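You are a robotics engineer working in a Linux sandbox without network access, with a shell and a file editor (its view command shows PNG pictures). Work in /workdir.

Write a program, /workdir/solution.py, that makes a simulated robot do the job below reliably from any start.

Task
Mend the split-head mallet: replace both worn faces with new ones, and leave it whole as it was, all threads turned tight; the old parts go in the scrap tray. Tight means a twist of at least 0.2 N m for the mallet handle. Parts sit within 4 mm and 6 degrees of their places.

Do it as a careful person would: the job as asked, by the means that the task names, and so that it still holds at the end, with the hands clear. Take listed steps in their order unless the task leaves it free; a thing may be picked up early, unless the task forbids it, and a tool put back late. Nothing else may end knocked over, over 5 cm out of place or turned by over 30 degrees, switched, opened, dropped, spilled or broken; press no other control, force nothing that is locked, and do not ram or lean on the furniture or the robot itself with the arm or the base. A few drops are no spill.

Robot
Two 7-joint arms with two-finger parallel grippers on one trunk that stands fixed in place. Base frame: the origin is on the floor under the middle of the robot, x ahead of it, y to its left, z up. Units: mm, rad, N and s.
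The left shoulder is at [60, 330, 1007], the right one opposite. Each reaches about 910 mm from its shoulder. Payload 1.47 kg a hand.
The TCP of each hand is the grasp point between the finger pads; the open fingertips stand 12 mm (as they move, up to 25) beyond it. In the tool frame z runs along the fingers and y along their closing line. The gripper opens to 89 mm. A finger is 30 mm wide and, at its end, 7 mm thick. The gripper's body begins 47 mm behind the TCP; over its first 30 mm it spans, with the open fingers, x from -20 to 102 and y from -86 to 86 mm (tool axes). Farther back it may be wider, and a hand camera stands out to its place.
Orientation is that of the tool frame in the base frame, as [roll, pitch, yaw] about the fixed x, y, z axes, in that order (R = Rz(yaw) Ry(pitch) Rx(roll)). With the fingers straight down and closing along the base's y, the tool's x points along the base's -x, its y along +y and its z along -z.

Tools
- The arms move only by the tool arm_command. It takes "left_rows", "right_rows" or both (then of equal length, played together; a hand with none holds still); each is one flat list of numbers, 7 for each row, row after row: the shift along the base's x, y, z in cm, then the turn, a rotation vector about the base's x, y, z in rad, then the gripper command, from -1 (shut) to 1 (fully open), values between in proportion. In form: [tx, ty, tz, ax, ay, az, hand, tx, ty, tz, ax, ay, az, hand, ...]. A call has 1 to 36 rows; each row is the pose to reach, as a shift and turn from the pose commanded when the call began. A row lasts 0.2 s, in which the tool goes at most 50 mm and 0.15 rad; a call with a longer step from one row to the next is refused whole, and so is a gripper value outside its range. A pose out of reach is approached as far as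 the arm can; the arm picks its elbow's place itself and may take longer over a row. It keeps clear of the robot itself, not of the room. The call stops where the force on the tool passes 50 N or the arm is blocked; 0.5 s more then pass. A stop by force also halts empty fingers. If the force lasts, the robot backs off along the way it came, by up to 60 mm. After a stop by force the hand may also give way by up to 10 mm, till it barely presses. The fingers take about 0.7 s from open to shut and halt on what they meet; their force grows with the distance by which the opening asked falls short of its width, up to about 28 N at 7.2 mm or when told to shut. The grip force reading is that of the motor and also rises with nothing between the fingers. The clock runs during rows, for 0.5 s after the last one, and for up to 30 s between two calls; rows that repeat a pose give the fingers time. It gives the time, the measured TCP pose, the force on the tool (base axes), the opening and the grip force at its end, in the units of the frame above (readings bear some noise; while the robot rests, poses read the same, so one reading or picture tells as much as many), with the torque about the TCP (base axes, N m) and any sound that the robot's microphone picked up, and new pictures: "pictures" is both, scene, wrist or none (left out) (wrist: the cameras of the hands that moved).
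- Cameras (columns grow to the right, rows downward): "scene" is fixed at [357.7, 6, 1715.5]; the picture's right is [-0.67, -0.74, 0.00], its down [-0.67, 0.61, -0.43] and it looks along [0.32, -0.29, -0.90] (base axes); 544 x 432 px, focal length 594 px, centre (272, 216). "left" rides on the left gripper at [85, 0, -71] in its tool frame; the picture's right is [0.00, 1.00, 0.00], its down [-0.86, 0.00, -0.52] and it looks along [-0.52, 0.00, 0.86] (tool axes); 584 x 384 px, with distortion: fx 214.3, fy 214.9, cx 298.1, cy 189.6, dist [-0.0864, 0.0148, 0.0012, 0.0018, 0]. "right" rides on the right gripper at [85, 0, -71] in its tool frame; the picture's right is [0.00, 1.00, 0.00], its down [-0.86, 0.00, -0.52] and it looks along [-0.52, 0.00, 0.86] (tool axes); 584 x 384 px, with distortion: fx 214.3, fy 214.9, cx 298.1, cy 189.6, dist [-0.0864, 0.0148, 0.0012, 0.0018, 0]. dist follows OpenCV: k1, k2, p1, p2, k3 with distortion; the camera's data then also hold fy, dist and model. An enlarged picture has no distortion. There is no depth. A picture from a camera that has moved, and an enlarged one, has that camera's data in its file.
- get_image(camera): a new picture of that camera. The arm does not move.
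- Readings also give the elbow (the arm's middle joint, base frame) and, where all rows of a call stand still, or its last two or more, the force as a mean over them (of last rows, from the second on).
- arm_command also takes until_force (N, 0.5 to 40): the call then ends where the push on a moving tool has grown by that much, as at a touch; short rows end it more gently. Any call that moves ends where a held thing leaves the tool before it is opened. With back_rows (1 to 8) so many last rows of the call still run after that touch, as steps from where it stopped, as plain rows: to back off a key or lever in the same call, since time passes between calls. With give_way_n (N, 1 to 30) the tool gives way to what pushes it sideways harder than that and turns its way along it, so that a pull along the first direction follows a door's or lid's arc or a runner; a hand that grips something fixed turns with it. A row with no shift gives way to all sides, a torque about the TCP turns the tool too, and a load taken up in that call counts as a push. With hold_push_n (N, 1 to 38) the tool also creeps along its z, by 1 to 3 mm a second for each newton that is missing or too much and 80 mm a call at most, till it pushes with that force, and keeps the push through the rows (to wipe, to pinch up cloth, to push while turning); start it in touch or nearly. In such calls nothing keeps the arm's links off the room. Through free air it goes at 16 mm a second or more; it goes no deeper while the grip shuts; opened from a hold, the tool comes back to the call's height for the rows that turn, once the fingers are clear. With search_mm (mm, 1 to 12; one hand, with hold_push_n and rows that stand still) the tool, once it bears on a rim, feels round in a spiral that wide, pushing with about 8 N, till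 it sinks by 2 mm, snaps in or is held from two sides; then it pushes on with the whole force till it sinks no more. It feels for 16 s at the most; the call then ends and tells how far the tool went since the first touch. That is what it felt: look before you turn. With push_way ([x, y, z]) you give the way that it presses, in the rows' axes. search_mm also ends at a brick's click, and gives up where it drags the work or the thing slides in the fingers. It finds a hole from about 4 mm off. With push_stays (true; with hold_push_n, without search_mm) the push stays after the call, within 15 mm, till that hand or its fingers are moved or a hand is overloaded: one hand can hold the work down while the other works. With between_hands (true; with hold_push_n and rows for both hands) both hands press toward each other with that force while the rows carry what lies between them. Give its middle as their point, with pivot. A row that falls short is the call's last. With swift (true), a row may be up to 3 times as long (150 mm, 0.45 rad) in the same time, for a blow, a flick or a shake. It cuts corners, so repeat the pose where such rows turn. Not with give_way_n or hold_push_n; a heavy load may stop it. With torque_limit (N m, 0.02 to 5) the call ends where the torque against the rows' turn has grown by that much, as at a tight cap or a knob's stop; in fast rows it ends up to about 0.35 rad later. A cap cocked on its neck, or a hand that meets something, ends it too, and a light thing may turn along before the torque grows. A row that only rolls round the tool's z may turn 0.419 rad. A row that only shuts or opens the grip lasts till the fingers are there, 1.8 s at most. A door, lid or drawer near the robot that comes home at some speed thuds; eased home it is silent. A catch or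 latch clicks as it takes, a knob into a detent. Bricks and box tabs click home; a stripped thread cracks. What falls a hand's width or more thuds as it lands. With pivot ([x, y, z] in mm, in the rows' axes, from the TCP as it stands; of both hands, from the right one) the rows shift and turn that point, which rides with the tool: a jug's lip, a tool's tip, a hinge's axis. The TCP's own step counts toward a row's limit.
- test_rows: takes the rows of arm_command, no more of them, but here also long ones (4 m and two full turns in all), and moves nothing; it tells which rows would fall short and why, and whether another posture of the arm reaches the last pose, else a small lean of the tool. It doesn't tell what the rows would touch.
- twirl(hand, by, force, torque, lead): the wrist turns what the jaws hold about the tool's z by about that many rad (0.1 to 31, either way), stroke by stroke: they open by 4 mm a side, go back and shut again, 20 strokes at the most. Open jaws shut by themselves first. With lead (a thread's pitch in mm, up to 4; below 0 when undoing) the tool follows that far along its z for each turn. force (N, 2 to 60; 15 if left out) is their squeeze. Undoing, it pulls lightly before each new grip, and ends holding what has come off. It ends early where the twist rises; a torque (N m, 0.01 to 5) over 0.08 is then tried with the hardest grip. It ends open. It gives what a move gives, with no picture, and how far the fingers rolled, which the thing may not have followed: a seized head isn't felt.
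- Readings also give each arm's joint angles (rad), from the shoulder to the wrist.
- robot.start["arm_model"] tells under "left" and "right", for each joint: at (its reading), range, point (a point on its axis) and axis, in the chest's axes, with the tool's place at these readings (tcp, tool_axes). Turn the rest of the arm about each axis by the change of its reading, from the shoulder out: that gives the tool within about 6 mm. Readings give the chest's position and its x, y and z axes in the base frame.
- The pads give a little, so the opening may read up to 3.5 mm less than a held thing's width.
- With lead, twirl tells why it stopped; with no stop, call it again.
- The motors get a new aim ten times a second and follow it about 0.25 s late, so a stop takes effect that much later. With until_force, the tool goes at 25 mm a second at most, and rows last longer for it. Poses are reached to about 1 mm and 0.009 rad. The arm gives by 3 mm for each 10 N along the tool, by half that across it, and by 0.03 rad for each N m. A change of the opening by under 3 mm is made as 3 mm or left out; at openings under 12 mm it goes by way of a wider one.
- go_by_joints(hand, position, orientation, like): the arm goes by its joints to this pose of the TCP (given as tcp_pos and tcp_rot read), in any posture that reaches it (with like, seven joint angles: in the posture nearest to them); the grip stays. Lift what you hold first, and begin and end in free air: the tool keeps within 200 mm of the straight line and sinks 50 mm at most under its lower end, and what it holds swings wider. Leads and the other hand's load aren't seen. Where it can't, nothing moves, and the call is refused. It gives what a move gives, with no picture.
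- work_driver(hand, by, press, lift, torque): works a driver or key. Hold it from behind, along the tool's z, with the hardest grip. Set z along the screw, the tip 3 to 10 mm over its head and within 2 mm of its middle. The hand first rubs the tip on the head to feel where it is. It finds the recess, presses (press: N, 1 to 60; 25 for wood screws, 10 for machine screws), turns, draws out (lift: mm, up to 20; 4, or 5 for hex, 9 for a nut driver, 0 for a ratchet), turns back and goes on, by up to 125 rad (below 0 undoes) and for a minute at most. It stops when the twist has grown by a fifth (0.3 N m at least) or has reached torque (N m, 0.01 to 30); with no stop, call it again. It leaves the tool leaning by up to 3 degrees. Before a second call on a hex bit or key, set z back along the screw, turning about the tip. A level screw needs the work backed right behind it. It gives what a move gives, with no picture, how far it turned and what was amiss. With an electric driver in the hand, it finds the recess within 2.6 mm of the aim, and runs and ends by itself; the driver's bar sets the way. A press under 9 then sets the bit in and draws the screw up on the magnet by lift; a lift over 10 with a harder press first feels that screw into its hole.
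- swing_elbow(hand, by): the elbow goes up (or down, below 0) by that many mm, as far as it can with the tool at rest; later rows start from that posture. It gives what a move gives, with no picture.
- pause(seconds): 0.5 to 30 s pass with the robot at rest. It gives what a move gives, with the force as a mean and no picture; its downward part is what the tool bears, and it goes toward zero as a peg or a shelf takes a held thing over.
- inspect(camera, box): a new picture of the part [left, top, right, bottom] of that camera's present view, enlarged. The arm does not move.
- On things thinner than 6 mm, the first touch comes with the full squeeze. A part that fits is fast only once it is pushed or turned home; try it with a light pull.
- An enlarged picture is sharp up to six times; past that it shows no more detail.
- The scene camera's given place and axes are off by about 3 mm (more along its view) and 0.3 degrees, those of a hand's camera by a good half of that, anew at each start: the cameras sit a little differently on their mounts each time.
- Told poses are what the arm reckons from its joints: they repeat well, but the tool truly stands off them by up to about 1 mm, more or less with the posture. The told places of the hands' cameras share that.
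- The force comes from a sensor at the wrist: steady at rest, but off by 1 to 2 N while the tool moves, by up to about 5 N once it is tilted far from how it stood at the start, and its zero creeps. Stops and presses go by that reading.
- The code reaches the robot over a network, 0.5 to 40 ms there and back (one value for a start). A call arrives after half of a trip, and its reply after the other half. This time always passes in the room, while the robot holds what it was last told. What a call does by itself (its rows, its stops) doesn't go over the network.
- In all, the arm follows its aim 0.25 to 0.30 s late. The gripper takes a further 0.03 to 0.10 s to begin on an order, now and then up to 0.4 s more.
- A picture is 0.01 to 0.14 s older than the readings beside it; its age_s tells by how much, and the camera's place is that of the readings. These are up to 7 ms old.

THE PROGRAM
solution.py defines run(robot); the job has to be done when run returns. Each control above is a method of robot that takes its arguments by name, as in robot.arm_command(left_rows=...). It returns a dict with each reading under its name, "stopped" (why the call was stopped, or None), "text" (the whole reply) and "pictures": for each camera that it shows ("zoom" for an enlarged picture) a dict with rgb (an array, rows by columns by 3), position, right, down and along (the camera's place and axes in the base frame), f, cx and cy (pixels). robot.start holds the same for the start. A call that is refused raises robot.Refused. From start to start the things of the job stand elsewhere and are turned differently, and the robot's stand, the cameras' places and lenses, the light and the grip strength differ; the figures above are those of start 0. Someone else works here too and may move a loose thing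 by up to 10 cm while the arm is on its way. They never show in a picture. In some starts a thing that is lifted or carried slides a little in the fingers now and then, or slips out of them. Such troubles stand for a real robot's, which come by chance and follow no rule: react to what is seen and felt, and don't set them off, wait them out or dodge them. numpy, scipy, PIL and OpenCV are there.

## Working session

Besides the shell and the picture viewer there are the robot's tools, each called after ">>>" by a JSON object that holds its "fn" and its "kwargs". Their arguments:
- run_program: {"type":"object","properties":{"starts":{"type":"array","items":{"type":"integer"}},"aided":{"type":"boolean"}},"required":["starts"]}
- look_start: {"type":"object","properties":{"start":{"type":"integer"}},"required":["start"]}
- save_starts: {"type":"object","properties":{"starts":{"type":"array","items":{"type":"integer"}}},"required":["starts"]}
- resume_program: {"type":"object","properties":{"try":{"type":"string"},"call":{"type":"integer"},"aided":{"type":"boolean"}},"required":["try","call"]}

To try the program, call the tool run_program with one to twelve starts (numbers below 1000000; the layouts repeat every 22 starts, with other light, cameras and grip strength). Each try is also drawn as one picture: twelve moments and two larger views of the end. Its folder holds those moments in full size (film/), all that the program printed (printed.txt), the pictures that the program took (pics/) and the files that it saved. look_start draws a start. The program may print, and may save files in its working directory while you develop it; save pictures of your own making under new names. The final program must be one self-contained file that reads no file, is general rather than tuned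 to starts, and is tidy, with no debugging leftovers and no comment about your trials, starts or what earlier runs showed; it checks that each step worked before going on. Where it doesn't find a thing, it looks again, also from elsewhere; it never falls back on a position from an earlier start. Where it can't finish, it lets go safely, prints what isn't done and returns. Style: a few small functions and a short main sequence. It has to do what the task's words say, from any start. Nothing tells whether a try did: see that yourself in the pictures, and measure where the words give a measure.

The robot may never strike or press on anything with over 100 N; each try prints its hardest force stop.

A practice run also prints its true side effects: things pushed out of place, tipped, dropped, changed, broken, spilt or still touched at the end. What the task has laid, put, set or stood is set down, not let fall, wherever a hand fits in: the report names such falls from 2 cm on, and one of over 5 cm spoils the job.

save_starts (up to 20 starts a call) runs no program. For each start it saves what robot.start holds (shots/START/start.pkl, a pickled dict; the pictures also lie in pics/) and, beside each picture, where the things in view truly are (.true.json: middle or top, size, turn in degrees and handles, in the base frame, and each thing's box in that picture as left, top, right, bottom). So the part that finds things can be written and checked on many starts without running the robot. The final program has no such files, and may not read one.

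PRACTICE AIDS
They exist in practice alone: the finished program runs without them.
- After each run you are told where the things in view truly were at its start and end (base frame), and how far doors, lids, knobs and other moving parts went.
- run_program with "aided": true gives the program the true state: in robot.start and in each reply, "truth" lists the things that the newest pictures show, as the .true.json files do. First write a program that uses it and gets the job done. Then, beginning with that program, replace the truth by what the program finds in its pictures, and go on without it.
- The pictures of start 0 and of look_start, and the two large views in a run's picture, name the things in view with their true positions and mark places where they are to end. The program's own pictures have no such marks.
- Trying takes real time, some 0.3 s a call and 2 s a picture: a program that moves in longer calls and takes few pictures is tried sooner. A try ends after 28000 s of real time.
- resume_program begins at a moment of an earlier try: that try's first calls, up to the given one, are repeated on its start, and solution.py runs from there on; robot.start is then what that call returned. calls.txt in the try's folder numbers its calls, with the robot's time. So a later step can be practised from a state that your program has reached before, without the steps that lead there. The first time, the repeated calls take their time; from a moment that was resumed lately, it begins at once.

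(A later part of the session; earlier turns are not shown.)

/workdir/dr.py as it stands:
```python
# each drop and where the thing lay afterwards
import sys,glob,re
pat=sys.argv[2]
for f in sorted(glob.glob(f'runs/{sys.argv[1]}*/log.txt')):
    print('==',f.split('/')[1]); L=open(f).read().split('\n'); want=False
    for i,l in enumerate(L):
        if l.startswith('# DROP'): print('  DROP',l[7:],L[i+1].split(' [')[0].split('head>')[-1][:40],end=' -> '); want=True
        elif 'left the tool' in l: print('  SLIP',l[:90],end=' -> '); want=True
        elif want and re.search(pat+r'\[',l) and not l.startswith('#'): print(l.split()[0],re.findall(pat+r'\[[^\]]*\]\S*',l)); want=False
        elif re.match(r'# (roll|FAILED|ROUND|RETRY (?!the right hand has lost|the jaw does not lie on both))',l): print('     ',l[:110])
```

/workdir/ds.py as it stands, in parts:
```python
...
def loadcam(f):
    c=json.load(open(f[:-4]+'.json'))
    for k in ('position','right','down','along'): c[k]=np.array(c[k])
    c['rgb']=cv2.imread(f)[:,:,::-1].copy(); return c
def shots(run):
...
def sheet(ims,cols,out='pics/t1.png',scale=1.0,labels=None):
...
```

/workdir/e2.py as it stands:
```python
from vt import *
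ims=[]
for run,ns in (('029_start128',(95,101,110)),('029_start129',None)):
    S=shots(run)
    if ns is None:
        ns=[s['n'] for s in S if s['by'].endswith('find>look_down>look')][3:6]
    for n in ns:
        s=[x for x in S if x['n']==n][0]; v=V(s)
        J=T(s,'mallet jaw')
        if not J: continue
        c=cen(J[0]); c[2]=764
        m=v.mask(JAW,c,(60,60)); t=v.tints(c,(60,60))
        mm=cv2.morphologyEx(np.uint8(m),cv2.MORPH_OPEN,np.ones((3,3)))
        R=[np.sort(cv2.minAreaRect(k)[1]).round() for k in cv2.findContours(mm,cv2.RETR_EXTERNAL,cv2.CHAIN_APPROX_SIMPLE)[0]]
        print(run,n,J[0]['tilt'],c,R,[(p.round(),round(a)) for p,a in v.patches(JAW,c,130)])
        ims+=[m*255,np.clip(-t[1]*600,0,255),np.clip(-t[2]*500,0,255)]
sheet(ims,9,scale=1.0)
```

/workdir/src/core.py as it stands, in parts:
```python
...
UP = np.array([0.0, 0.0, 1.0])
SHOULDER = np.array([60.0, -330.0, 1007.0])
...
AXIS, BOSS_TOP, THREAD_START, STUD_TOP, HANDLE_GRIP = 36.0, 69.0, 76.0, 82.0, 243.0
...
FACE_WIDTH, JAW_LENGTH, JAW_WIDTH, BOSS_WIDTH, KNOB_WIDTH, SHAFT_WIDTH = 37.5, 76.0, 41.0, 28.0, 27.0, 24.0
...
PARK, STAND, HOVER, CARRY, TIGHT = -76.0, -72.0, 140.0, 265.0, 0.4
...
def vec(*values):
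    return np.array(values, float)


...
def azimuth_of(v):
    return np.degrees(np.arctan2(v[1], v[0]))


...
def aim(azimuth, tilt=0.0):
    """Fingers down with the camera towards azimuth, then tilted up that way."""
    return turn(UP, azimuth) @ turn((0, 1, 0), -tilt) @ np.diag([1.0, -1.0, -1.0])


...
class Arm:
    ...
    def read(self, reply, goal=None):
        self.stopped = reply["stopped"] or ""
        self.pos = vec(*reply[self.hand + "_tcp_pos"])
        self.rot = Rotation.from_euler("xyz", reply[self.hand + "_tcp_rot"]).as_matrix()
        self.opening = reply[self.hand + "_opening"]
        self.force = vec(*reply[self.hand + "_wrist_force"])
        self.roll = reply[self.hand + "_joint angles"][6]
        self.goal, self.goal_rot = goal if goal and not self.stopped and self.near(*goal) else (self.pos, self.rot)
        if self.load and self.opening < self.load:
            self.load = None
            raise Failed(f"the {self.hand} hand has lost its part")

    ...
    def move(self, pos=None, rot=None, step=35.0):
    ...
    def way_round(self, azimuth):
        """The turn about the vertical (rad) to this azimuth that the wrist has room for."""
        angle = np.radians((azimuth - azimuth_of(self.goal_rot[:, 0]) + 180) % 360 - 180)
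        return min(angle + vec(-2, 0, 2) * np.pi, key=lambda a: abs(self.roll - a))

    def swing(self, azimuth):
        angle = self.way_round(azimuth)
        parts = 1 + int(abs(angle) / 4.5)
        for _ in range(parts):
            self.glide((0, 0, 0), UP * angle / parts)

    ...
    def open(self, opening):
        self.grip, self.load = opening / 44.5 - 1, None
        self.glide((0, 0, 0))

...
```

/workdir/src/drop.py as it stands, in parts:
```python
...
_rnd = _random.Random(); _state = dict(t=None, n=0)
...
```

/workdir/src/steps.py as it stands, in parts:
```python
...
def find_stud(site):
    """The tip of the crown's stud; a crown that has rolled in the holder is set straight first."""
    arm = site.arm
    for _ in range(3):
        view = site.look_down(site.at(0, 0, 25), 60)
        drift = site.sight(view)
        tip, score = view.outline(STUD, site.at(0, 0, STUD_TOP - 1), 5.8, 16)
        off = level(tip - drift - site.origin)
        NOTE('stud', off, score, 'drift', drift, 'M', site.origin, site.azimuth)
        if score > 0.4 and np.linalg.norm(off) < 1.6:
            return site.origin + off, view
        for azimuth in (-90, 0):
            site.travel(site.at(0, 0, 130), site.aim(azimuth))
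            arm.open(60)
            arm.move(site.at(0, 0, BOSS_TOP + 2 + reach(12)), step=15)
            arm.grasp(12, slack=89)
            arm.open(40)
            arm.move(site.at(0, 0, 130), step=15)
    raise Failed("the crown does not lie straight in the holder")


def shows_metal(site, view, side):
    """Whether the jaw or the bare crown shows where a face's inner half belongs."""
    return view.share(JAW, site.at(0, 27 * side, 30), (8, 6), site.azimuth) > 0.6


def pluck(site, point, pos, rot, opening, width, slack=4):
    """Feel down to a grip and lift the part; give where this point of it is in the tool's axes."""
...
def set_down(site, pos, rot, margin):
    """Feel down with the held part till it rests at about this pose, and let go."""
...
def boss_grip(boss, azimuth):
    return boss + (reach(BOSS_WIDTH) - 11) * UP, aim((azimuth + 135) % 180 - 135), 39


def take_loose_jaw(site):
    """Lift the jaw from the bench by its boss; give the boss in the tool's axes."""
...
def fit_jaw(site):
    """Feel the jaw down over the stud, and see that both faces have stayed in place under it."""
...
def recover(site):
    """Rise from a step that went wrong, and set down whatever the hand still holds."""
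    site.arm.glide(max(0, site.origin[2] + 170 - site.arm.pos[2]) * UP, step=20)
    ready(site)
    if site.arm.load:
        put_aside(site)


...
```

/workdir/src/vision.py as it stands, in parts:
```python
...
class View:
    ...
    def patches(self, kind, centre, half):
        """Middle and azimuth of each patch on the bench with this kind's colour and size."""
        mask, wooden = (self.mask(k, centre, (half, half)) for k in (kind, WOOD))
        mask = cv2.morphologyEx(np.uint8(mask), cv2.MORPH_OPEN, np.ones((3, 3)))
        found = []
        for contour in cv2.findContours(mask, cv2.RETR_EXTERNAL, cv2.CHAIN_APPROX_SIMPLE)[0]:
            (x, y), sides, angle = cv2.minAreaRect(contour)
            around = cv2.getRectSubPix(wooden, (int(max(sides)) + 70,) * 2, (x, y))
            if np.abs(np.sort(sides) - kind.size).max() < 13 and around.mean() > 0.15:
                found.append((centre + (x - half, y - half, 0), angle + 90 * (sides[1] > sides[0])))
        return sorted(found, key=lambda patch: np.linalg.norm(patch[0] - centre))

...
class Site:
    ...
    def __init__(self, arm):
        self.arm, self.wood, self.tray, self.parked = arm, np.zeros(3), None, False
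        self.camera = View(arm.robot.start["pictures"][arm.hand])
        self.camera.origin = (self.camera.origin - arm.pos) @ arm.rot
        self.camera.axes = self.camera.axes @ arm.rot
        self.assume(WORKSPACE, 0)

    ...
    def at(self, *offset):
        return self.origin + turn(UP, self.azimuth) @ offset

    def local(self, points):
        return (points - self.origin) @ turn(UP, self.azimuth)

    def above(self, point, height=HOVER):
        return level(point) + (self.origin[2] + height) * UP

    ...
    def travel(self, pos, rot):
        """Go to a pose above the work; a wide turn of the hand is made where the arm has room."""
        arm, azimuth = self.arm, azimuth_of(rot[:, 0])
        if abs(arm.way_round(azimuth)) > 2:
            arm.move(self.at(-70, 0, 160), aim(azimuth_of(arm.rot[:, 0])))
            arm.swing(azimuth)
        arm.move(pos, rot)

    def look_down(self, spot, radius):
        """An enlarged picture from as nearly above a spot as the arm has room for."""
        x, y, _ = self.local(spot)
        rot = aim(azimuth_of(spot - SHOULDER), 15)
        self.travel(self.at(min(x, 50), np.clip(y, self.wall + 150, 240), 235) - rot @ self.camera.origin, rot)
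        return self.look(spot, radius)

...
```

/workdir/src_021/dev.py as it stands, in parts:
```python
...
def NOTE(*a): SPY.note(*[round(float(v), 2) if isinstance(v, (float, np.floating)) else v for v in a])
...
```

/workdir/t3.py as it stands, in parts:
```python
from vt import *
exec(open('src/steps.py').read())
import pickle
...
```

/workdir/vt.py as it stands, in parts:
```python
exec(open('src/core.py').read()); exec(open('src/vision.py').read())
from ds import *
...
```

View /workdir/pics/t1.png

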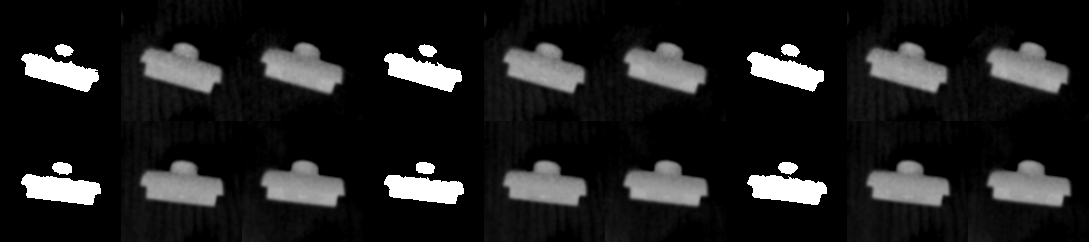

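```bash
cd /workdir && cat > ed.py <<'E'
class Ed:
    def __init__(s,f): s.f=f; s.s=open(f).read()
    def rep(s,a,b):
        assert s.s.count(a)==1,(s.s.count(a),a); s.s=s.s.replace(a,b); return s
    def between(s,a,b,new):
        i=s.s.index(a); j=s.s.index(b,i); s.s=s.s[:i]+new+s.s[j:]; return s
    def save(s): open(s.f,'w').write(s.s)
E
python - <<'E'
from ed import Ed
v=Ed('src/vision.py')
v.rep('''        mask = cv2.morphologyEx(np.uint8(mask), cv2.MORPH_OPEN, np.ones((3, 3)))
''','''        mask = cv2.morphologyEx(np.uint8(mask), cv2.MORPH_OPEN, np.ones((3, 3)))
        mask = cv2.morphologyEx(mask, cv2.MORPH_CLOSE, np.ones((9, 9)))
''')
v.rep('''        if abs(arm.way_round(azimuth)) > 2:
''','''        if self.local(arm.elbow)[1] < self.wall + 160:
            arm.read(arm.robot.swing_elbow(hand=arm.hand, by=40), (arm.goal, arm.goal_rot))
            NOTE('elbow', self.local(arm.elbow)[1] - self.wall)
        if abs(arm.way_round(azimuth)) > 2:
''')
v.rep("self.arm, self.wood, self.tray, self.parked = arm, np.zeros(3), None, False","self.arm, self.wood, self.wall, self.tray, self.parked = arm, np.zeros(3), -np.inf, None, False")
v.save()
c=Ed('src/core.py')
c.rep('''        self.roll = reply''','''        self.elbow = vec(*reply[self.hand + "_elbow"])
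        self.roll = reply''').save()
s=Ed('src/steps.py')
s.rep('''    arm = site.arm
    arm.move(site.above(arm.goal, CARRY))
    arm.swing(150)
    arm.move(site.above(spot, CARRY), aim(150))
''','''    arm, azimuth = site.arm, azimuth_of(spot - SHOULDER) + 132
    arm.move(site.above(arm.goal, CARRY))
    arm.swing(azimuth)
    arm.move(site.above(spot, CARRY), aim(azimuth))
''')
s.save()
E
cat > src/x6.py <<'E'

scrap_faces = renew_faces = lambda site: None
def park_jaw(site):
    arm = site.arm
    stud, view = find_stud(site)
    if shows_metal(site, view, 1) and shows_metal(site, view, -1):
        pluck(site, stud, *boss_grip(stud + BOSS_TOP * UP, site.azimuth + 90), BOSS_WIDTH)
        d = _rnd.uniform(8, 60); _state['n'] += 1
        g = (arm.opening + 14) / 44.5 - 1; k = int(d / 15) + 1
        rows = [v for i in range(1, k + 3) for v in (0, -d * i / k / 10, 0, 0, 0, 0, -1 if i < k else g)]
        NOTE('DROP', d); arm.robot.arm_command(right_rows=rows); arm.robot.pause(seconds=1)
        arm.read(arm.robot.arm_command(right_rows=[0, 0, 3, 0, 0, 0, -1]))
    else:
        take_loose_jaw(site)
    set_down(site, site.at(PARK, 0, 47), site.aim(-90), 15)
    site.parked = True
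def renew_head(site):
    bad = 0
    while _state['n'] < 5 or bad:
        try:
            if bad: recover(site); site.look_down(site.at(0, -40, 30), 110)
            if not site.parked: park_jaw(site)
            fit_jaw(site)
        except Failed as e:
            NOTE('RETRY', e); bad += 1
            if 'both faces' in str(e): bad = 0
            if bad > 2: break
def take_back(site, left): raise SystemExit
_r = run
def run(robot):
    try: _r(robot)
    except SystemExit: pass
E
cat src/core.py src/vision.py src/steps.py src/dev.py src/drop.py src/x6.py > solution.py; python -c "import ast;ast.parse(open('solution.py').read())"; python e2.py
```

```text
029_start128 95 109 [ 676. -318.  764.] [array([25., 79.]), array([11., 17.])] [(array([ 677., -314.,  764.]), 16)]
029_start128 101 109 [ 676. -318.  764.] [array([24., 80.]), array([11., 17.])] [(array([ 677., -314.,  764.]), 16)]
029_start128 110 109 [ 676. -318.  764.] [array([24., 79.]), array([11., 17.])] [(array([ 676., -314.,  764.]), 15)]
029_start129 96 109 [ 628. -361.  764.] [array([24., 80.]), array([11., 19.])] [(array([ 629., -360.,  764.]), 7)]
029_start129 102 109 [ 628. -361.  764.] [array([23., 80.]), array([11., 18.])] [(array([ 629., -361.,  764.]), 7)]
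029_start129 111 109 [ 628. -361.  764.] [array([25., 79.]), array([11., 19.])] [(array([ 630., -361.,  764.]), 7)]
```

>>> {"fn": "run_program", "kwargs": {"starts": [132,133,134,135,136,137,138,139], "aided": true}}

```text
start 132: the program ran to its end; ended at 404 s after 186 calls; force stops 0; side effects: sm face1 on the floor; sm handle is still touched; picture: runs/030_start132/film.png
truly, at the start (base frame, mm): new face middle [646.0, -349.0, 757.0], turned 94.0 degrees; new face middle [729.0, -348.0, 757.0], turned -165.0 degrees; mallet jaw middle [705.0, -230.0, 793.0], turned -90.0 degrees; mallet handle middle [705.0, -230.0, 917.0], turned -90.0 degrees; worn face middle [705.0, -195.0, 776.0], turned -177.0 degrees; worn face middle [705.0, -265.0, 776.0], turned -165.0 degrees; scrap top [671.0, -41.0, 744.0], turned -63.0 degrees; scrap tray middle [671.0, -41.0, 753.0], turned -63.0 degrees; nail set middle [684.0, 116.0, 756.0], turned -90.0 degrees
truly, at the end (base frame, mm): new face middle [292.0, -420.0, 17.0], turned -2.0 degrees; new face middle [776.0, -395.0, 757.0], turned -129.0 degrees; mallet jaw middle [708.0, -378.0, 759.0], turned -5.0 degrees; mallet handle middle [589.0, 209.0, 935.0], turned -15.0 degrees; worn face middle [705.0, -189.0, 776.0], turned -67.0 degrees; worn face middle [823.0, -577.0, 759.0], turned 110.0 degrees; scrap top [671.0, -41.0, 744.0], turned -63.0 degrees; mallet crown middle [706.0, -230.0, 787.0], turned -90.0 degrees; mallet leaflet middle [839.0, -193.0, 890.0], turned -89.0 degrees; nail set middle [684.0, 116.0, 756.0], turned -90.0 degrees; green curved claw hammer middle [690.0, 214.0, 751.0], turned -90.0 degrees; yellow tack hammer middle [678.0, 348.0, 748.0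], turned -90.0 degrees; hammer peg middle [622.0, 461.0, 782.0], turned -90.0 degrees; hammer peg middle [664.0, 461.0, 782.0], turned -90.0 degrees; scrap tray middle [671.0, -41.0, 753.0], turned -63.0 degrees; hammer peg middle [706.0, 461.0, 782.0], turned -90.0 degrees

start 133: the program ran to its end; ended at 538 s after 298 calls; force stops 0; side effects: sm handle is still touched; picture: runs/030_start133/film.png
truly, at the start (base frame, mm): new face middle [643.0, -323.0, 757.0], turned -84.0 degrees; new face middle [745.0, -448.0, 757.0], turned -139.0 degrees; mallet jaw middle [705.0, -180.0, 793.0], turned -90.0 degrees; mallet handle middle [705.0, -180.0, 917.0], turned -90.0 degrees; worn face middle [705.0, -145.0, 776.0], turned -177.0 degrees; worn face middle [705.0, -215.0, 776.0], turned -165.0 degrees; scrap top [657.0, 3.0, 744.0], turned -55.0 degrees
truly, at the end (base frame, mm): new face middle [635.0, -328.0, 757.0], turned -80.0 degrees; new face middle [744.0, -448.0, 757.0], turned -136.0 degrees; mallet jaw middle [686.0, -255.0, 766.0], turned -82.0 degrees; mallet handle middle [589.0, 256.0, 929.0], turned -15.0 degrees; worn face middle [698.0, -67.0, 757.0], turned -65.0 degrees; worn face middle [670.0, -315.0, 759.0], turned 19.0 degrees; scrap top [657.0, 3.0, 744.0], turned -55.0 degrees; mallet crown middle [706.0, -180.0, 787.0], turned -90.0 degrees; mallet leaflet middle [846.0, -180.0, 890.0], turned -90.0 degrees; nail set middle [684.0, 166.0, 756.0], turned -90.0 degrees; scrap tray middle [657.0, 3.0, 753.0], turned -55.0 degrees; green curved claw hammer middle [690.0, 264.0, 751.0], turned -90.0 degrees; yellow tack hammer middle [678.0, 398.0, 748.0], turned -90.0 degrees; hammer peg middle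 [622.0, 511.0, 782.0], turned -90.0 degrees; hammer peg middle [664.0, 511.0, 782.0], turned -90.0 degrees; hammer peg middle [706.0, 511.0, 782.0], turned -90.0 degrees

start 134: the program ran to its end; ended at 286 s after 116 calls; force stops 0; side effects: sm handle is still touched; picture: runs/030_start134/film.png
truly, at the start (base frame, mm): new face middle [622.0, -335.0, 757.0], turned 52.0 degrees; new face middle [742.0, -412.0, 757.0], turned -75.0 degrees; mallet jaw middle [705.0, -230.0, 793.0], turned -90.0 degrees; mallet handle middle [705.0, -230.0, 917.0], turned -90.0 degrees; worn face middle [705.0, -195.0, 776.0], turned -177.0 degrees; worn face middle [705.0, -265.0, 776.0], turned -165.0 degrees; scrap top [678.0, -79.0, 744.0], turned -95.0 degrees
truly, at the end (base frame, mm): new face middle [579.0, -328.0, 757.0], turned 113.0 degrees; new face middle [742.0, -412.0, 757.0], turned -75.0 degrees; mallet jaw middle [741.0, -344.0, 757.0], turned 14.0 degrees; mallet handle middle [589.0, 209.0, 931.0], turned -15.0 degrees; worn face middle [704.0, -195.0, 776.0], turned 1.0 degrees; worn face middle [617.0, -338.0, 759.0], turned 147.0 degrees; scrap top [678.0, -79.0, 744.0], turned -95.0 degrees; mallet crown middle [705.0, -230.0, 787.0], turned -89.0 degrees; mallet leaflet middle [852.0, -252.0, 890.0], turned -90.0 degrees; nail set middle [684.0, 116.0, 756.0], turned -90.0 degrees; green curved claw hammer middle [690.0, 214.0, 751.0], turned -90.0 degrees; yellow tack hammer middle [678.0, 348.0, 748.0], turned -90.0 degrees; hammer peg middle [622.0, 461.0, 782.0], turned -90.0 degrees; scrap tray middle [678.0, -79.0, 753.0], turned -95.0 degrees; hammer peg middle [664.0, 461.0, 782.0], turned -90.0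 degrees; hammer peg middle [706.0, 461.0, 782.0], turned -90.0 degrees

start 135: the program ran to its end; ended at 286 s after 122 calls; force stops 0; side effects: sm handle is still touched; picture: runs/030_start135/film.png
truly, at the start (base frame, mm): new face middle [726.0, -366.0, 757.0], turned -29.0 degrees; new face middle [608.0, -405.0, 757.0], turned 8.0 degrees; mallet jaw middle [705.0, -230.0, 793.0], turned -90.0 degrees; mallet handle middle [705.0, -230.0, 917.0], turned -90.0 degrees; worn face middle [705.0, -195.0, 776.0], turned -177.0 degrees; worn face middle [705.0, -265.0, 776.0], turned -165.0 degrees; scrap top [652.0, -62.0, 744.0], turned -176.0 degrees; scrap tray middle [652.0, -62.0, 753.0], turned -176.0 degrees; nail set middle [684.0, 116.0, 756.0], turned -90.0 degrees
truly, at the end (base frame, mm): new face middle [728.0, -374.0, 757.0], turned -27.0 degrees; new face middle [608.0, -405.0, 757.0], turned 8.0 degrees; mallet jaw middle [708.0, -305.0, 777.0], turned -77.0 degrees; mallet handle middle [590.0, 208.0, 937.0], turned -16.0 degrees; worn face middle [704.0, -195.0, 776.0], turned 0.0 degrees; worn face middle [724.0, -337.0, 759.0], turned 13.0 degrees; scrap top [652.0, -62.0, 744.0], turned -176.0 degrees; nail set middle [684.0, 116.0, 756.0], turned -90.0 degrees; green curved claw hammer middle [690.0, 214.0, 751.0], turned -90.0 degrees; yellow tack hammer middle [678.0, 348.0, 748.0], turned -90.0 degrees; mallet crown middle [704.0, -230.0, 787.0], turned -90.0 degrees; hammer peg middle [622.0, 461.0, 782.0], turned -90.0 degrees; hammer peg middle [664.0, 461.0, 782.0], turned -90.0 degrees; mallet leaflet middle [846.0, -230.0, 890.0], turned -90.0 degrees; hammer peg middle [706.0, 461.0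, 782.0], turned -90.0 degrees; scrap tray middle [652.0, -62.0, 753.0], turned -176.0 degrees

start 136: the program ran to its end; ended at 275 s after 109 calls; force stops 3, the hardest at 62 N; side effects: sm handle is still touched; sm leaflet is still touched; picture: runs/030_start136/film.png
truly, at the start (base frame, mm): new face middle [617.0, -523.0, 757.0], turned 68.0 degrees; new face middle [734.0, -372.0, 757.0], turned -96.0 degrees; mallet jaw middle [705.0, -230.0, 793.0], turned -90.0 degrees; mallet handle middle [705.0, -230.0, 917.0], turned -90.0 degrees; worn face middle [705.0, -195.0, 776.0], turned -177.0 degrees; worn face middle [705.0, -265.0, 776.0], turned -165.0 degrees; scrap top [666.0, -30.0, 744.0], turned -65.0 degrees; mallet crown middle [705.0, -230.0, 787.0], turned -90.0 degrees
truly, at the end (base frame, mm): new face middle [617.0, -523.0, 757.0], turned 68.0 degrees; new face middle [770.0, -481.0, 757.0], turned -108.0 degrees; mallet jaw middle [766.0, -361.0, 759.0], turned -176.0 degrees; mallet handle middle [590.0, 208.0, 936.0], turned -15.0 degrees; worn face middle [704.0, -195.0, 776.0], turned -178.0 degrees; worn face middle [703.0, -313.0, 757.0], turned 82.0 degrees; scrap top [666.0, -30.0, 744.0], turned -65.0 degrees; mallet crown middle [705.0, -230.0, 787.0], turned -89.0 degrees; nail set middle [684.0, 116.0, 756.0], turned -90.0 degrees; mallet leaflet middle [857.0, -147.0, 895.0], turned -86.0 degrees; green curved claw hammer middle [690.0, 214.0, 751.0], turned -90.0 degrees; yellow tack hammer middle [678.0, 348.0, 748.0], turned -90.0 degrees; hammer peg middle [622.0, 461.0, 782.0], turned -90.0 degrees; hammer peg middle [664.0, 461.0, 782.0], turned -90.0 degrees; scrap tray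 middle [666.0, -30.0, 753.0], turned -65.0 degrees; hammer peg middle [706.0, 461.0, 782.0], turned -90.0 degrees

start 137: the program ran to its end; ended at 599 s after 323 calls; force stops 0; side effects: sm handle is still touched; picture: runs/030_start137/film.png
truly, at the start (base frame, mm): new face middle [700.0, -354.0, 757.0], turned 141.0 degrees; new face middle [663.0, -238.0, 757.0], turned 57.0 degrees; mallet jaw middle [705.0, -130.0, 793.0], turned -90.0 degrees; mallet handle middle [705.0, -130.0, 917.0], turned -90.0 degrees; worn face middle [705.0, -95.0, 776.0], turned -177.0 degrees; worn face middle [705.0, -165.0, 776.0], turned -165.0 degrees; scrap top [646.0, 59.0, 744.0], turned -50.0 degrees; scrap tray middle [646.0, 59.0, 753.0], turned -50.0 degrees
truly, at the end (base frame, mm): new face middle [689.0, -401.0, 757.0], turned -173.0 degrees; new face middle [611.0, -266.0, 757.0], turned 40.0 degrees; mallet jaw middle [719.0, -227.0, 763.0], turned 83.0 degrees; mallet handle middle [591.0, 309.0, 924.0], turned -72.0 degrees; worn face middle [703.0, -23.0, 757.0], turned -79.0 degrees; scrap top [646.0, 59.0, 744.0], turned -50.0 degrees; mallet crown middle [706.0, -130.0, 787.0], turned -90.0 degrees; mallet leaflet middle [842.0, -201.0, 890.0], turned -89.0 degrees; nail set middle [684.0, 216.0, 756.0], turned -90.0 degrees; scrap tray middle [646.0, 59.0, 753.0], turned -50.0 degrees; green curved claw hammer middle [690.0, 314.0, 751.0], turned -90.0 degrees; yellow tack hammer middle [678.0, 448.0, 748.0], turned -90.0 degrees; hammer peg middle [622.0, 561.0, 782.0], turned -90.0 degrees; hammer peg middle [664.0, 561.0, 782.0], turned -90.0 degrees; hammer peg middle [706.0, 561.0, 782.0], turned -90.0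 degrees; hammer peg middle [748.0, 561.0, 782.0], turned -90.0 degrees

start 138: the program ran to its end; ended at 404 s after 188 calls; force stops 0; side effects: sm handle is still touched; picture: runs/030_start138/film.png
truly, at the start (base frame, mm): new face middle [840.0, -441.0, 757.0], turned 21.0 degrees; new face middle [595.0, -314.0, 757.0], turned 12.0 degrees; mallet jaw middle [705.0, -130.0, 793.0], turned -90.0 degrees; mallet handle middle [705.0, -130.0, 917.0], turned -90.0 degrees; worn face middle [705.0, -95.0, 776.0], turned -177.0 degrees; worn face middle [705.0, -165.0, 776.0], turned -165.0 degrees; scrap top [620.0, 31.0, 744.0], turned 76.0 degrees; scrap tray middle [620.0, 31.0, 753.0], turned 76.0 degrees
truly, at the end (base frame, mm): new face middle [840.0, -441.0, 757.0], turned 21.0 degrees; new face middle [539.0, -340.0, 757.0], turned -27.0 degrees; mallet jaw middle [706.0, -261.0, 757.0], turned -170.0 degrees; mallet handle middle [590.0, 307.0, 935.0], turned -11.0 degrees; worn face middle [704.0, -95.0, 776.0], turned -179.0 degrees; worn face middle [707.0, -180.0, 774.0], turned 55.0 degrees; scrap top [620.0, 31.0, 744.0], turned 76.0 degrees; mallet crown middle [705.0, -130.0, 787.0], turned -89.0 degrees; nail set middle [684.0, 216.0, 756.0], turned -90.0 degrees; green curved claw hammer middle [690.0, 314.0, 751.0], turned -90.0 degrees; yellow tack hammer middle [678.0, 448.0, 748.0], turned -90.0 degrees; hammer peg middle [622.0, 561.0, 782.0], turned -90.0 degrees; hammer peg middle [664.0, 561.0, 782.0], turned -90.0 degrees; mallet leaflet middle [824.0, -63.0, 890.0], turned -88.0 degrees; hammer peg middle [706.0, 561.0, 782.0], turned -90.0 degrees; scrap tray middle [620.0, 31.0, 753.0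], turned 76.0 degrees

start 139: the program ran to its end; ended at 255 s after 101 calls; force stops 0; side effects: sm handle is still touched; picture: runs/030_start139/film.png
truly, at the start (base frame, mm): new face middle [732.0, -486.0, 757.0], turned 169.0 degrees; new face middle [580.0, -334.0, 757.0], turned 67.0 degrees; mallet jaw middle [705.0, -230.0, 793.0], turned -90.0 degrees; mallet handle middle [705.0, -230.0, 917.0], turned -90.0 degrees; worn face middle [705.0, -195.0, 776.0], turned -177.0 degrees; worn face middle [705.0, -265.0, 776.0], turned -165.0 degrees; scrap top [642.0, -47.0, 744.0], turned -64.0 degrees
truly, at the end (base frame, mm): new face middle [732.0, -486.0, 757.0], turned 169.0 degrees; new face middle [580.0, -334.0, 757.0], turned 67.0 degrees; mallet jaw middle [734.0, -298.0, 773.0], turned -73.0 degrees; mallet handle middle [590.0, 207.0, 936.0], turned -16.0 degrees; worn face middle [704.0, -195.0, 776.0], turned 180.0 degrees; worn face middle [661.0, -364.0, 759.0], turned 113.0 degrees; scrap top [642.0, -47.0, 744.0], turned -64.0 degrees; nail set middle [684.0, 116.0, 756.0], turned -90.0 degrees; green curved claw hammer middle [690.0, 214.0, 751.0], turned -90.0 degrees; yellow tack hammer middle [678.0, 348.0, 748.0], turned -90.0 degrees; mallet crown middle [704.0, -230.0, 787.0], turned -90.0 degrees; hammer peg middle [622.0, 461.0, 782.0], turned -90.0 degrees; hammer peg middle [664.0, 461.0, 782.0], turned -90.0 degrees; mallet leaflet middle [839.0, -255.0, 890.0], turned -89.0 degrees; scrap tray middle [642.0, -47.0, 753.0], turned -64.0 degrees; hammer peg middle [706.0, 461.0, 782.0], turned -90.0 degrees
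```

```bash
cd /workdir && for r in 018_start44 022_start80 024_start94; do echo == $r; python - <<E
import json
R=[json.loads(l) for l in open('runs/$r/calls.jsonl')]
for i,r in enumerate(R):
    if 'left the tool' in (r.get('stopped') or ''):
        for q in R[i-2:i+1]: print(q['n'],q['time_s'],q['right_tcp_pos'],q['right_wrist_force'],q['right_opening'],(q['stopped'] or '')[:200])
        for q in R[i+1:]:
            J=[t for t in q.get('truth',[]) if t['name']=='mallet jaw']
            if J and q['call'] in('get_image','inspect'): print(J[0]['centre'],J[0].get('tilt')); break
        break
E
done; python dr.py 030 jaw | grep -v "RETRY the jaw does not lie" | sed 's/park_jaw.* ->/->/' | cut -c1-110 | head -50
```

```text
== 018_start44
49 198.7 [704.9, -231.0, 821.7] [-0.4, -0.1, 0.4] 28.0 
50 200.7 [705.1, -230.8, 876.6] [-0.6, -0.2, -2.4] 28.0 
51 202.3 [581.7, -231.0, 876.5] [-0.4, -0.1, 0.2] 0.0 stopped in row 4 (right hand): the held thing left the tool; the commanded pose is now the measured one
[583.0, -232.0, 760.0] 1
== 022_start80
48 197.5 [704.0, -129.3, 877.2] [0.1, 0.2, -3.0] 28.0 
49 198.8 [580.8, -128.6, 876.7] [0.1, 0.1, -3.7] 28.0 
50 199.7 [581.2, -128.2, 843.3] [0.3, 0.2, -0.4] 0.0 stopped in row 3 (right hand): the held thing left the tool; the commanded pose is now the measured one
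== 024_start94
51 210.6 [706.0, -130.4, 822.0] [-0.5, -0.4, 2.4] 28.0 
52 212.4 [706.0, -130.7, 878.3] [-0.3, -0.3, -3.3] 28.0 
53 213.9 [582.7, -131.4, 878.6] [-0.2, -0.3, -0.1] 0.0 stopped in row 4 (right hand): the held thing left the tool; the commanded pose is now the measured one
[631.0, -130.0, 759.0] 109
== 030_start132
  DROP 34.6 -> 60 ['jaw[645, -448, 759]/109/109']
      # roll 18.43 0.27 0.91 False 76.0 60 [11, -34, 11, 11]
  DROP 14.34 -> 157 ['jaw[705, -230, 792]/-90/1']
  DROP 13.89 -> == 030_start133
  DROP 58.32 -> 60 ['jaw[717, -393, 759]/133/109']
      # roll 43.41 0.29 0.82 False 76.0 60 [16, 9, -11, 16]
  DROP 46.13 -> 162 ['jaw[723, -269, 764]/-102/13']
      # RETRY the jaw is not to be seen
  DROP 39.51 -> 275 ['jaw[686, -255, 766]/-82/14']
      # RETRY the right hand has not gripped its part
      # RETRY the right hand has not gripped its part
== 030_start134
  DROP 23.42 -> 60 ['jaw[740, -343, 757]/15/0']
      # roll -74.58 0.85 0.92 True 76.0 0 [-19, -19, -34, -52]
      # RETRY the right hand has not gripped its part
      # roll 101.31 0.9 0.85 True 76.0 0 [-17, -17, -56, -31]
      # RETRY the right hand has not gripped its part
== 030_start135
  DROP 18.39 -> 60 ['jaw[705, -248, 826]/-89/57']
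      # RETRY the jaw is not to be seen
      # RETRY the jaw is not to be seen
== 030_start136
  DROP 54.35 -> 60 ['jaw[756, -362, 759]/-176/109']
      # roll -85.6 0.23 0.92 False 76.0 60 [-20, -20, -33, -59]
      # RETRY the right hand has not gripped its part
      # roll -86.19 0.23 0.91 False 76.0 60 [-22, -22, -34, -59]
      # RETRY the right arm did not get to [ 768. -361.  808.] stopped in row 2 (right hand): the force on the
== 030_start137
  DROP 41.12 -> 61 ['jaw[639, -320, 759]/-25/109']
      # roll 65.56 0.29 0.49 False 76.0 60 [39, 39, -40, 39]
  SLIP 81 253s r renew_head>-> 86 ['jaw[659, -325, 759]/-20/109']
      # roll 71.22 0.3 0.46 False 76.0 60 [34, 34, -49, 34]
  DROP 26.58 -> 186 ['jaw[685, -294, 759]/-68/109']
      # roll 22.52 0.28 0.91 False 76.0 60 [35, -49, 52, 64]
  DROP 30.52 -> 300 ['jaw[719, -227, 763]/83/9']
      # RETRY the right hand has not gripped its part
      # RETRY the right hand has not gripped its part
== 030_start138
  DROP 40.2 -> 60 ['jaw[634, -300, 756]/71/180']
      # roll 160.82 0.95 0.89 False 76.0 0 [-45, 39, 59, 54]
      # roll 100.3 0.96 0.91 False 76.0 60 [53, 65, -59, 39]
      # roll -80.34 0.25 0.9 False 76.0 60 [60, 54, 42, -59]
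  SLIP 163 378s r run>renew_head>-> 168 ['jaw[634, -280, 757]/-170/0']
      # RETRY the right hand has not gripped its part
== 030_start139
  DROP 24.8 -> 60 ['jaw[734, -298, 773]/-73/26']
      # RETRY the jaw is not to be seen
      # RETRY the jaw is not to be seen
```

```bash
cd /workdir && tail -22 runs/030_start138/log.txt | grep -v "rest \|open " | sed 's/renew_head>//;s/run>//;s/>_gl//' | cut -c1-150 | head -14; grep -h "# elbow" runs/030*/log.txt | head; grep -h -B1 "# elbow" runs/030*/log.txt | cut -c1-200 | head -3;  python - <<'E'
from ds import *
L=[]
for run in ['030_start138','030_start133','030_start137','030_start135']:
    S=[s for s in shots(run) if s['by'].endswith('renew_head>look_down>look')]
    L.append((run,S[-1]))
sheet([loadcam(s['file'])['rgb'] for r,s in L],2,scale=0.75,labels=[f"{r} {s['n']}" for r,s in L])
E
```

```text
171 inspect r find_stud>look_down>look
# stud [0.07 0.29 0.  ] 0.88 drift [-0.01  0.03  0.  ] M [ 704.5  -129.66  739.53] -0.02
172 386s r park_jaw>take_loose_jaw>find>look_down>travel>move [567.2, -150.2, 883.8] az19 F [0.1, 0.1, 0.8] o 0.0 q [0.2, 0.2, 0.1, 2.2, -0.0, 0.5, 0.
174 inspect r find>look_down>look
175 389s r park_jaw>take_loose_jaw>find>spots>lookout>travel>move [589.6, -70.8, 1008.9] az-0 F [0.5, -0.2, -0.1] o 0.0 q [0.4, 0.1, 0.1, 1.9, -0.3, 0
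177 get_image r spots>lookout>look
178 392s r park_jaw>take_loose_jaw>find>look_down>travel>move [570.0, -278.0, 884.3] az6 F [0.2, 0.2, 0.7] o 0.0 q [0.1, 0.1, -0.0, 2.3, 0.0, 0.5, 0.0
180 inspect r find>look_down>look
182 inspect r park_jaw>take_loose_jaw>look
# jaw [ -70.72 -148.45   24.  ] 9.46 [ -71.15 -150.08   33.  ] 0.92 True
183 396s r park_jaw>take_loose_jaw>pluck>open [570.0, -277.5, 884.3] az5 F [0.5, 0.3, 0.5] o 38.7 q [0.1, 0.1, -0.0, 2.3, 0.0, 0.5, 0.0] 
184 397s r park_jaw>take_loose_jaw>pluck>travel>move [633.6, -280.3, 879.8] az9 F [0.7, 0.2, 0.6] o 38.7 q [0.1, 0.4, -0.0, 1.7, 0.0, 1.0, -0.1] 
185 398s r park_jaw>take_loose_jaw>pluck>move [633.0, -279.9, 827.2] az9 F [0.2, -0.2, 0.4] o 38.7 q [0.1, 0.5, -0.0, 1.8, 0.0, 0.9, -0.1] 
186 402s r park_jaw>take_loose_jaw>pluck>touch [632.7, -280.5, 786.7] az9 F [0.3, 0.0, 0.7] o 38.7 q [0.1, 0.6, -0.0, 1.8, 0.0, 0.8, -0.1] 
# elbow 154.7
# elbow 148.49
# elbow 139.41
# elbow 125.42
# elbow 130.52
# elbow 144.6
# elbow 129.32
# elbow 156.5
# elbow 156.77
# elbow 148.5
107 285s r renew_head>park_jaw>take_loose_jaw>shift_jaw>put_aside>free_spot>lookout>travel [659.5, -323.6, 878.7] az72 F [0.0, 0.2, -2.6] o 76.0 q [-0.1, 0.5, 0.1, 1.6, -0.1, 1.0, -1.2] 
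# elbow 154.7
--
```

View /workdir/pics/t1.png

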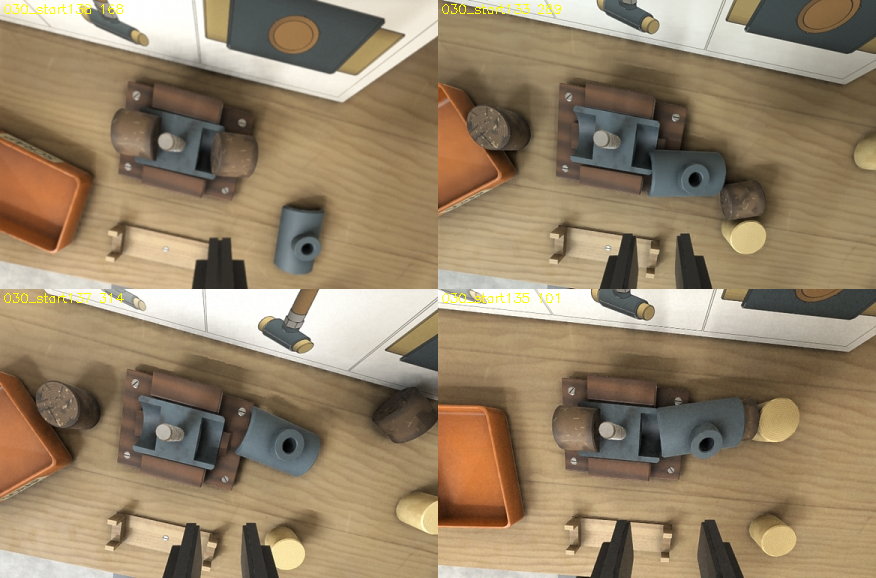

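```bash
cd /workdir && for r in 138 133 137; do grep -B6 "has not gripped" runs/030_start$r/log.txt | grep -v "^#" | tail -6 | sed 's/renew_head>//;s/run>//;s/>_gl//;s/park_jaw>//' | cut -c1-120; grep "# jaw \[" runs/030_start$r/log.txt | tail -1; echo; done; grep -h -B2 "# elbow 1[23]" runs/030*/log.txt | grep -v "^#" | sed 's/renew_head>//;s/run>//;s/>_gl//;s/park_jaw>//' | cut -c1-190 | head -8
```

```text
183 396s r take_loose_jaw>pluck>open [570.0, -277.5, 884.3] az5 F [0.5, 0.3, 0.5] o 38.7 q [0.1, 0.1, -0.0, 2.3, 0.0, 0.
184 397s r take_loose_jaw>pluck>travel>move [633.6, -280.3, 879.8] az9 F [0.7, 0.2, 0.6] o 38.7 q [0.1, 0.4, -0.0, 1.7, 
185 398s r take_loose_jaw>pluck>move [633.0, -279.9, 827.2] az9 F [0.2, -0.2, 0.4] o 38.7 q [0.1, 0.5, -0.0, 1.8, 0.0, 0
186 402s r take_loose_jaw>pluck>touch [632.7, -280.5, 786.7] az9 F [0.3, 0.0, 0.7] o 38.7 q [0.1, 0.6, -0.0, 1.8, 0.0, 0
187 403s r take_loose_jaw>pluck>_g>grasp [632.7, -280.5, 786.7] az9 F [0.5, 0.5, 0.7] o 0.0 q [0.1, 0.6, -0.0, 1.8, 0.0,
188 404s r take_loose_jaw>pluck>_g>grasp>open [632.7, -280.5, 786.7] az9 F [0.4, 0.4, 0.7] o 12.0 q [0.1, 0.6, -0.0, 1.8
# jaw [ -70.72 -148.45   24.  ] 9.46 [ -71.15 -150.08   33.  ] 0.92 True

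293 527s r run>pluck>open [640.6, -194.3, 882.8] az13 F [-0.3, 0.4, -0.4] o 38.8 q [0.2, 0.3, 0.0, 1.9, -0.0, 0.6, 0.0] 
294 531s r pluck>travel>move [704.6, -179.8, 879.7] az-90 F [-0.2, 0.3, -0.2] o 38.8 q [0.4, 0.8, -0.3, 1.2, 0.2, 1.2, 1
295 531s r run>pluck>move [705.1, -179.9, 863.5] az-90 F [0.0, 0.6, 0.1] o 39.2 q [0.4, 0.8, -0.3, 1.2, 0.2, 1.2, 1.7] 
296 535s r run>pluck>touch [704.9, -180.1, 822.1] az-90 F [-0.3, 0.3, 0.0] o 38.8 q [0.4, 0.8, -0.2, 1.3, 0.2, 1.1, 1.7]
297 536s r pluck>_g>grasp [704.9, -180.1, 822.0] az-90 F [-0.1, 0.2, -0.1] o 11.5 q [0.4, 0.8, -0.2, 1.3, 0.2, 1.1, 1.7]
298 538s r pluck>_g>grasp>open [704.9, -180.1, 822.0] az-90 F [-0.3, 0.4, -0.1] o 22.8 q [0.4, 0.8, -0.2, 1.3, 0.2, 1.1,
# jaw [-80.    4.5  24. ] 90.0 [-76.25   4.54  33.  ] 0.92 True

318 588s r run>pluck>open [646.2, -146.9, 882.9] az17 F [0.1, -0.1, -0.2] o 38.8 q [0.2, 0.4, 0.1, 1.8, -0.0, 0.6, 0.0] 
319 592s r pluck>travel>move [705.8, -128.8, 878.1] az-90 F [-0.1, 0.3, -0.1] o 38.8 q [0.4, 0.8, -0.3, 1.1, 0.2, 1.2, 1
320 592s r run>pluck>move [705.6, -128.4, 861.9] az-90 F [-0.1, 0.2, 0.2] o 39.1 q [0.5, 0.8, -0.3, 1.1, 0.2, 1.2, 1.8] 
321 596s r run>pluck>touch [705.6, -128.8, 821.0] az-90 F [0.0, -0.1, -0.2] o 38.8 q [0.5, 0.9, -0.3, 1.2, 0.2, 1.1, 1.8
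322 598s r pluck>_g>grasp [705.5, -128.8, 821.1] az-90 F [-0.4, 0.2, -0.1] o 11.6 q [0.5, 0.9, -0.2, 1.2, 0.2, 1.1, 1.8]
323 598s r pluck>_g>grasp>open [705.6, -128.8, 821.0] az-90 F [0.0, 0.0, -0.2] o 23.9 q [0.5, 0.9, -0.3, 1.2, 0.2, 1.1, 
# jaw [-77.5   1.5  24. ] 90.0 [-75.86   1.49  33.  ] 0.92 True

137 328s r take_loose_jaw>pluck>move [674.9, -320.0, 879.4] az9 F [0.2, 0.2, -2.9] o 27.9 q [-0.2, 0.6, 0.2, 1.5, -0.2, 1.1, -0.0] 
138 329s r run>set_down>travel [674.9, -320.1, 879.0] az9 F [0.2, 0.3, -2.7] o 27.9 q [-0.2, 0.6, 0.2, 1.5, -0.2, 1.1, -0.0] 
--
230 inspect r find>look_down>look
231 465s r run>take_loose_jaw>find>look_down>travel [692.1, -340.3, 883.7] az-1 F [-0.2, -0.1, -0.2] o 85.7 q [-0.3, 0.5, 0.3, 1.8, -0.2, 0.7, 0.2] 
--
234 inspect r find>look_down>look handle[591, 309, 925]/-72/11
235 468s r take_loose_jaw>find>spots>lookout>travel [692.4, -336.4, 883.4] az-5 F [0.0, 0.1, -0.1] o 85.7 q [-0.3, 0.5, 0.3, 1.8, -0.3, 0.7, 0.2] 
```

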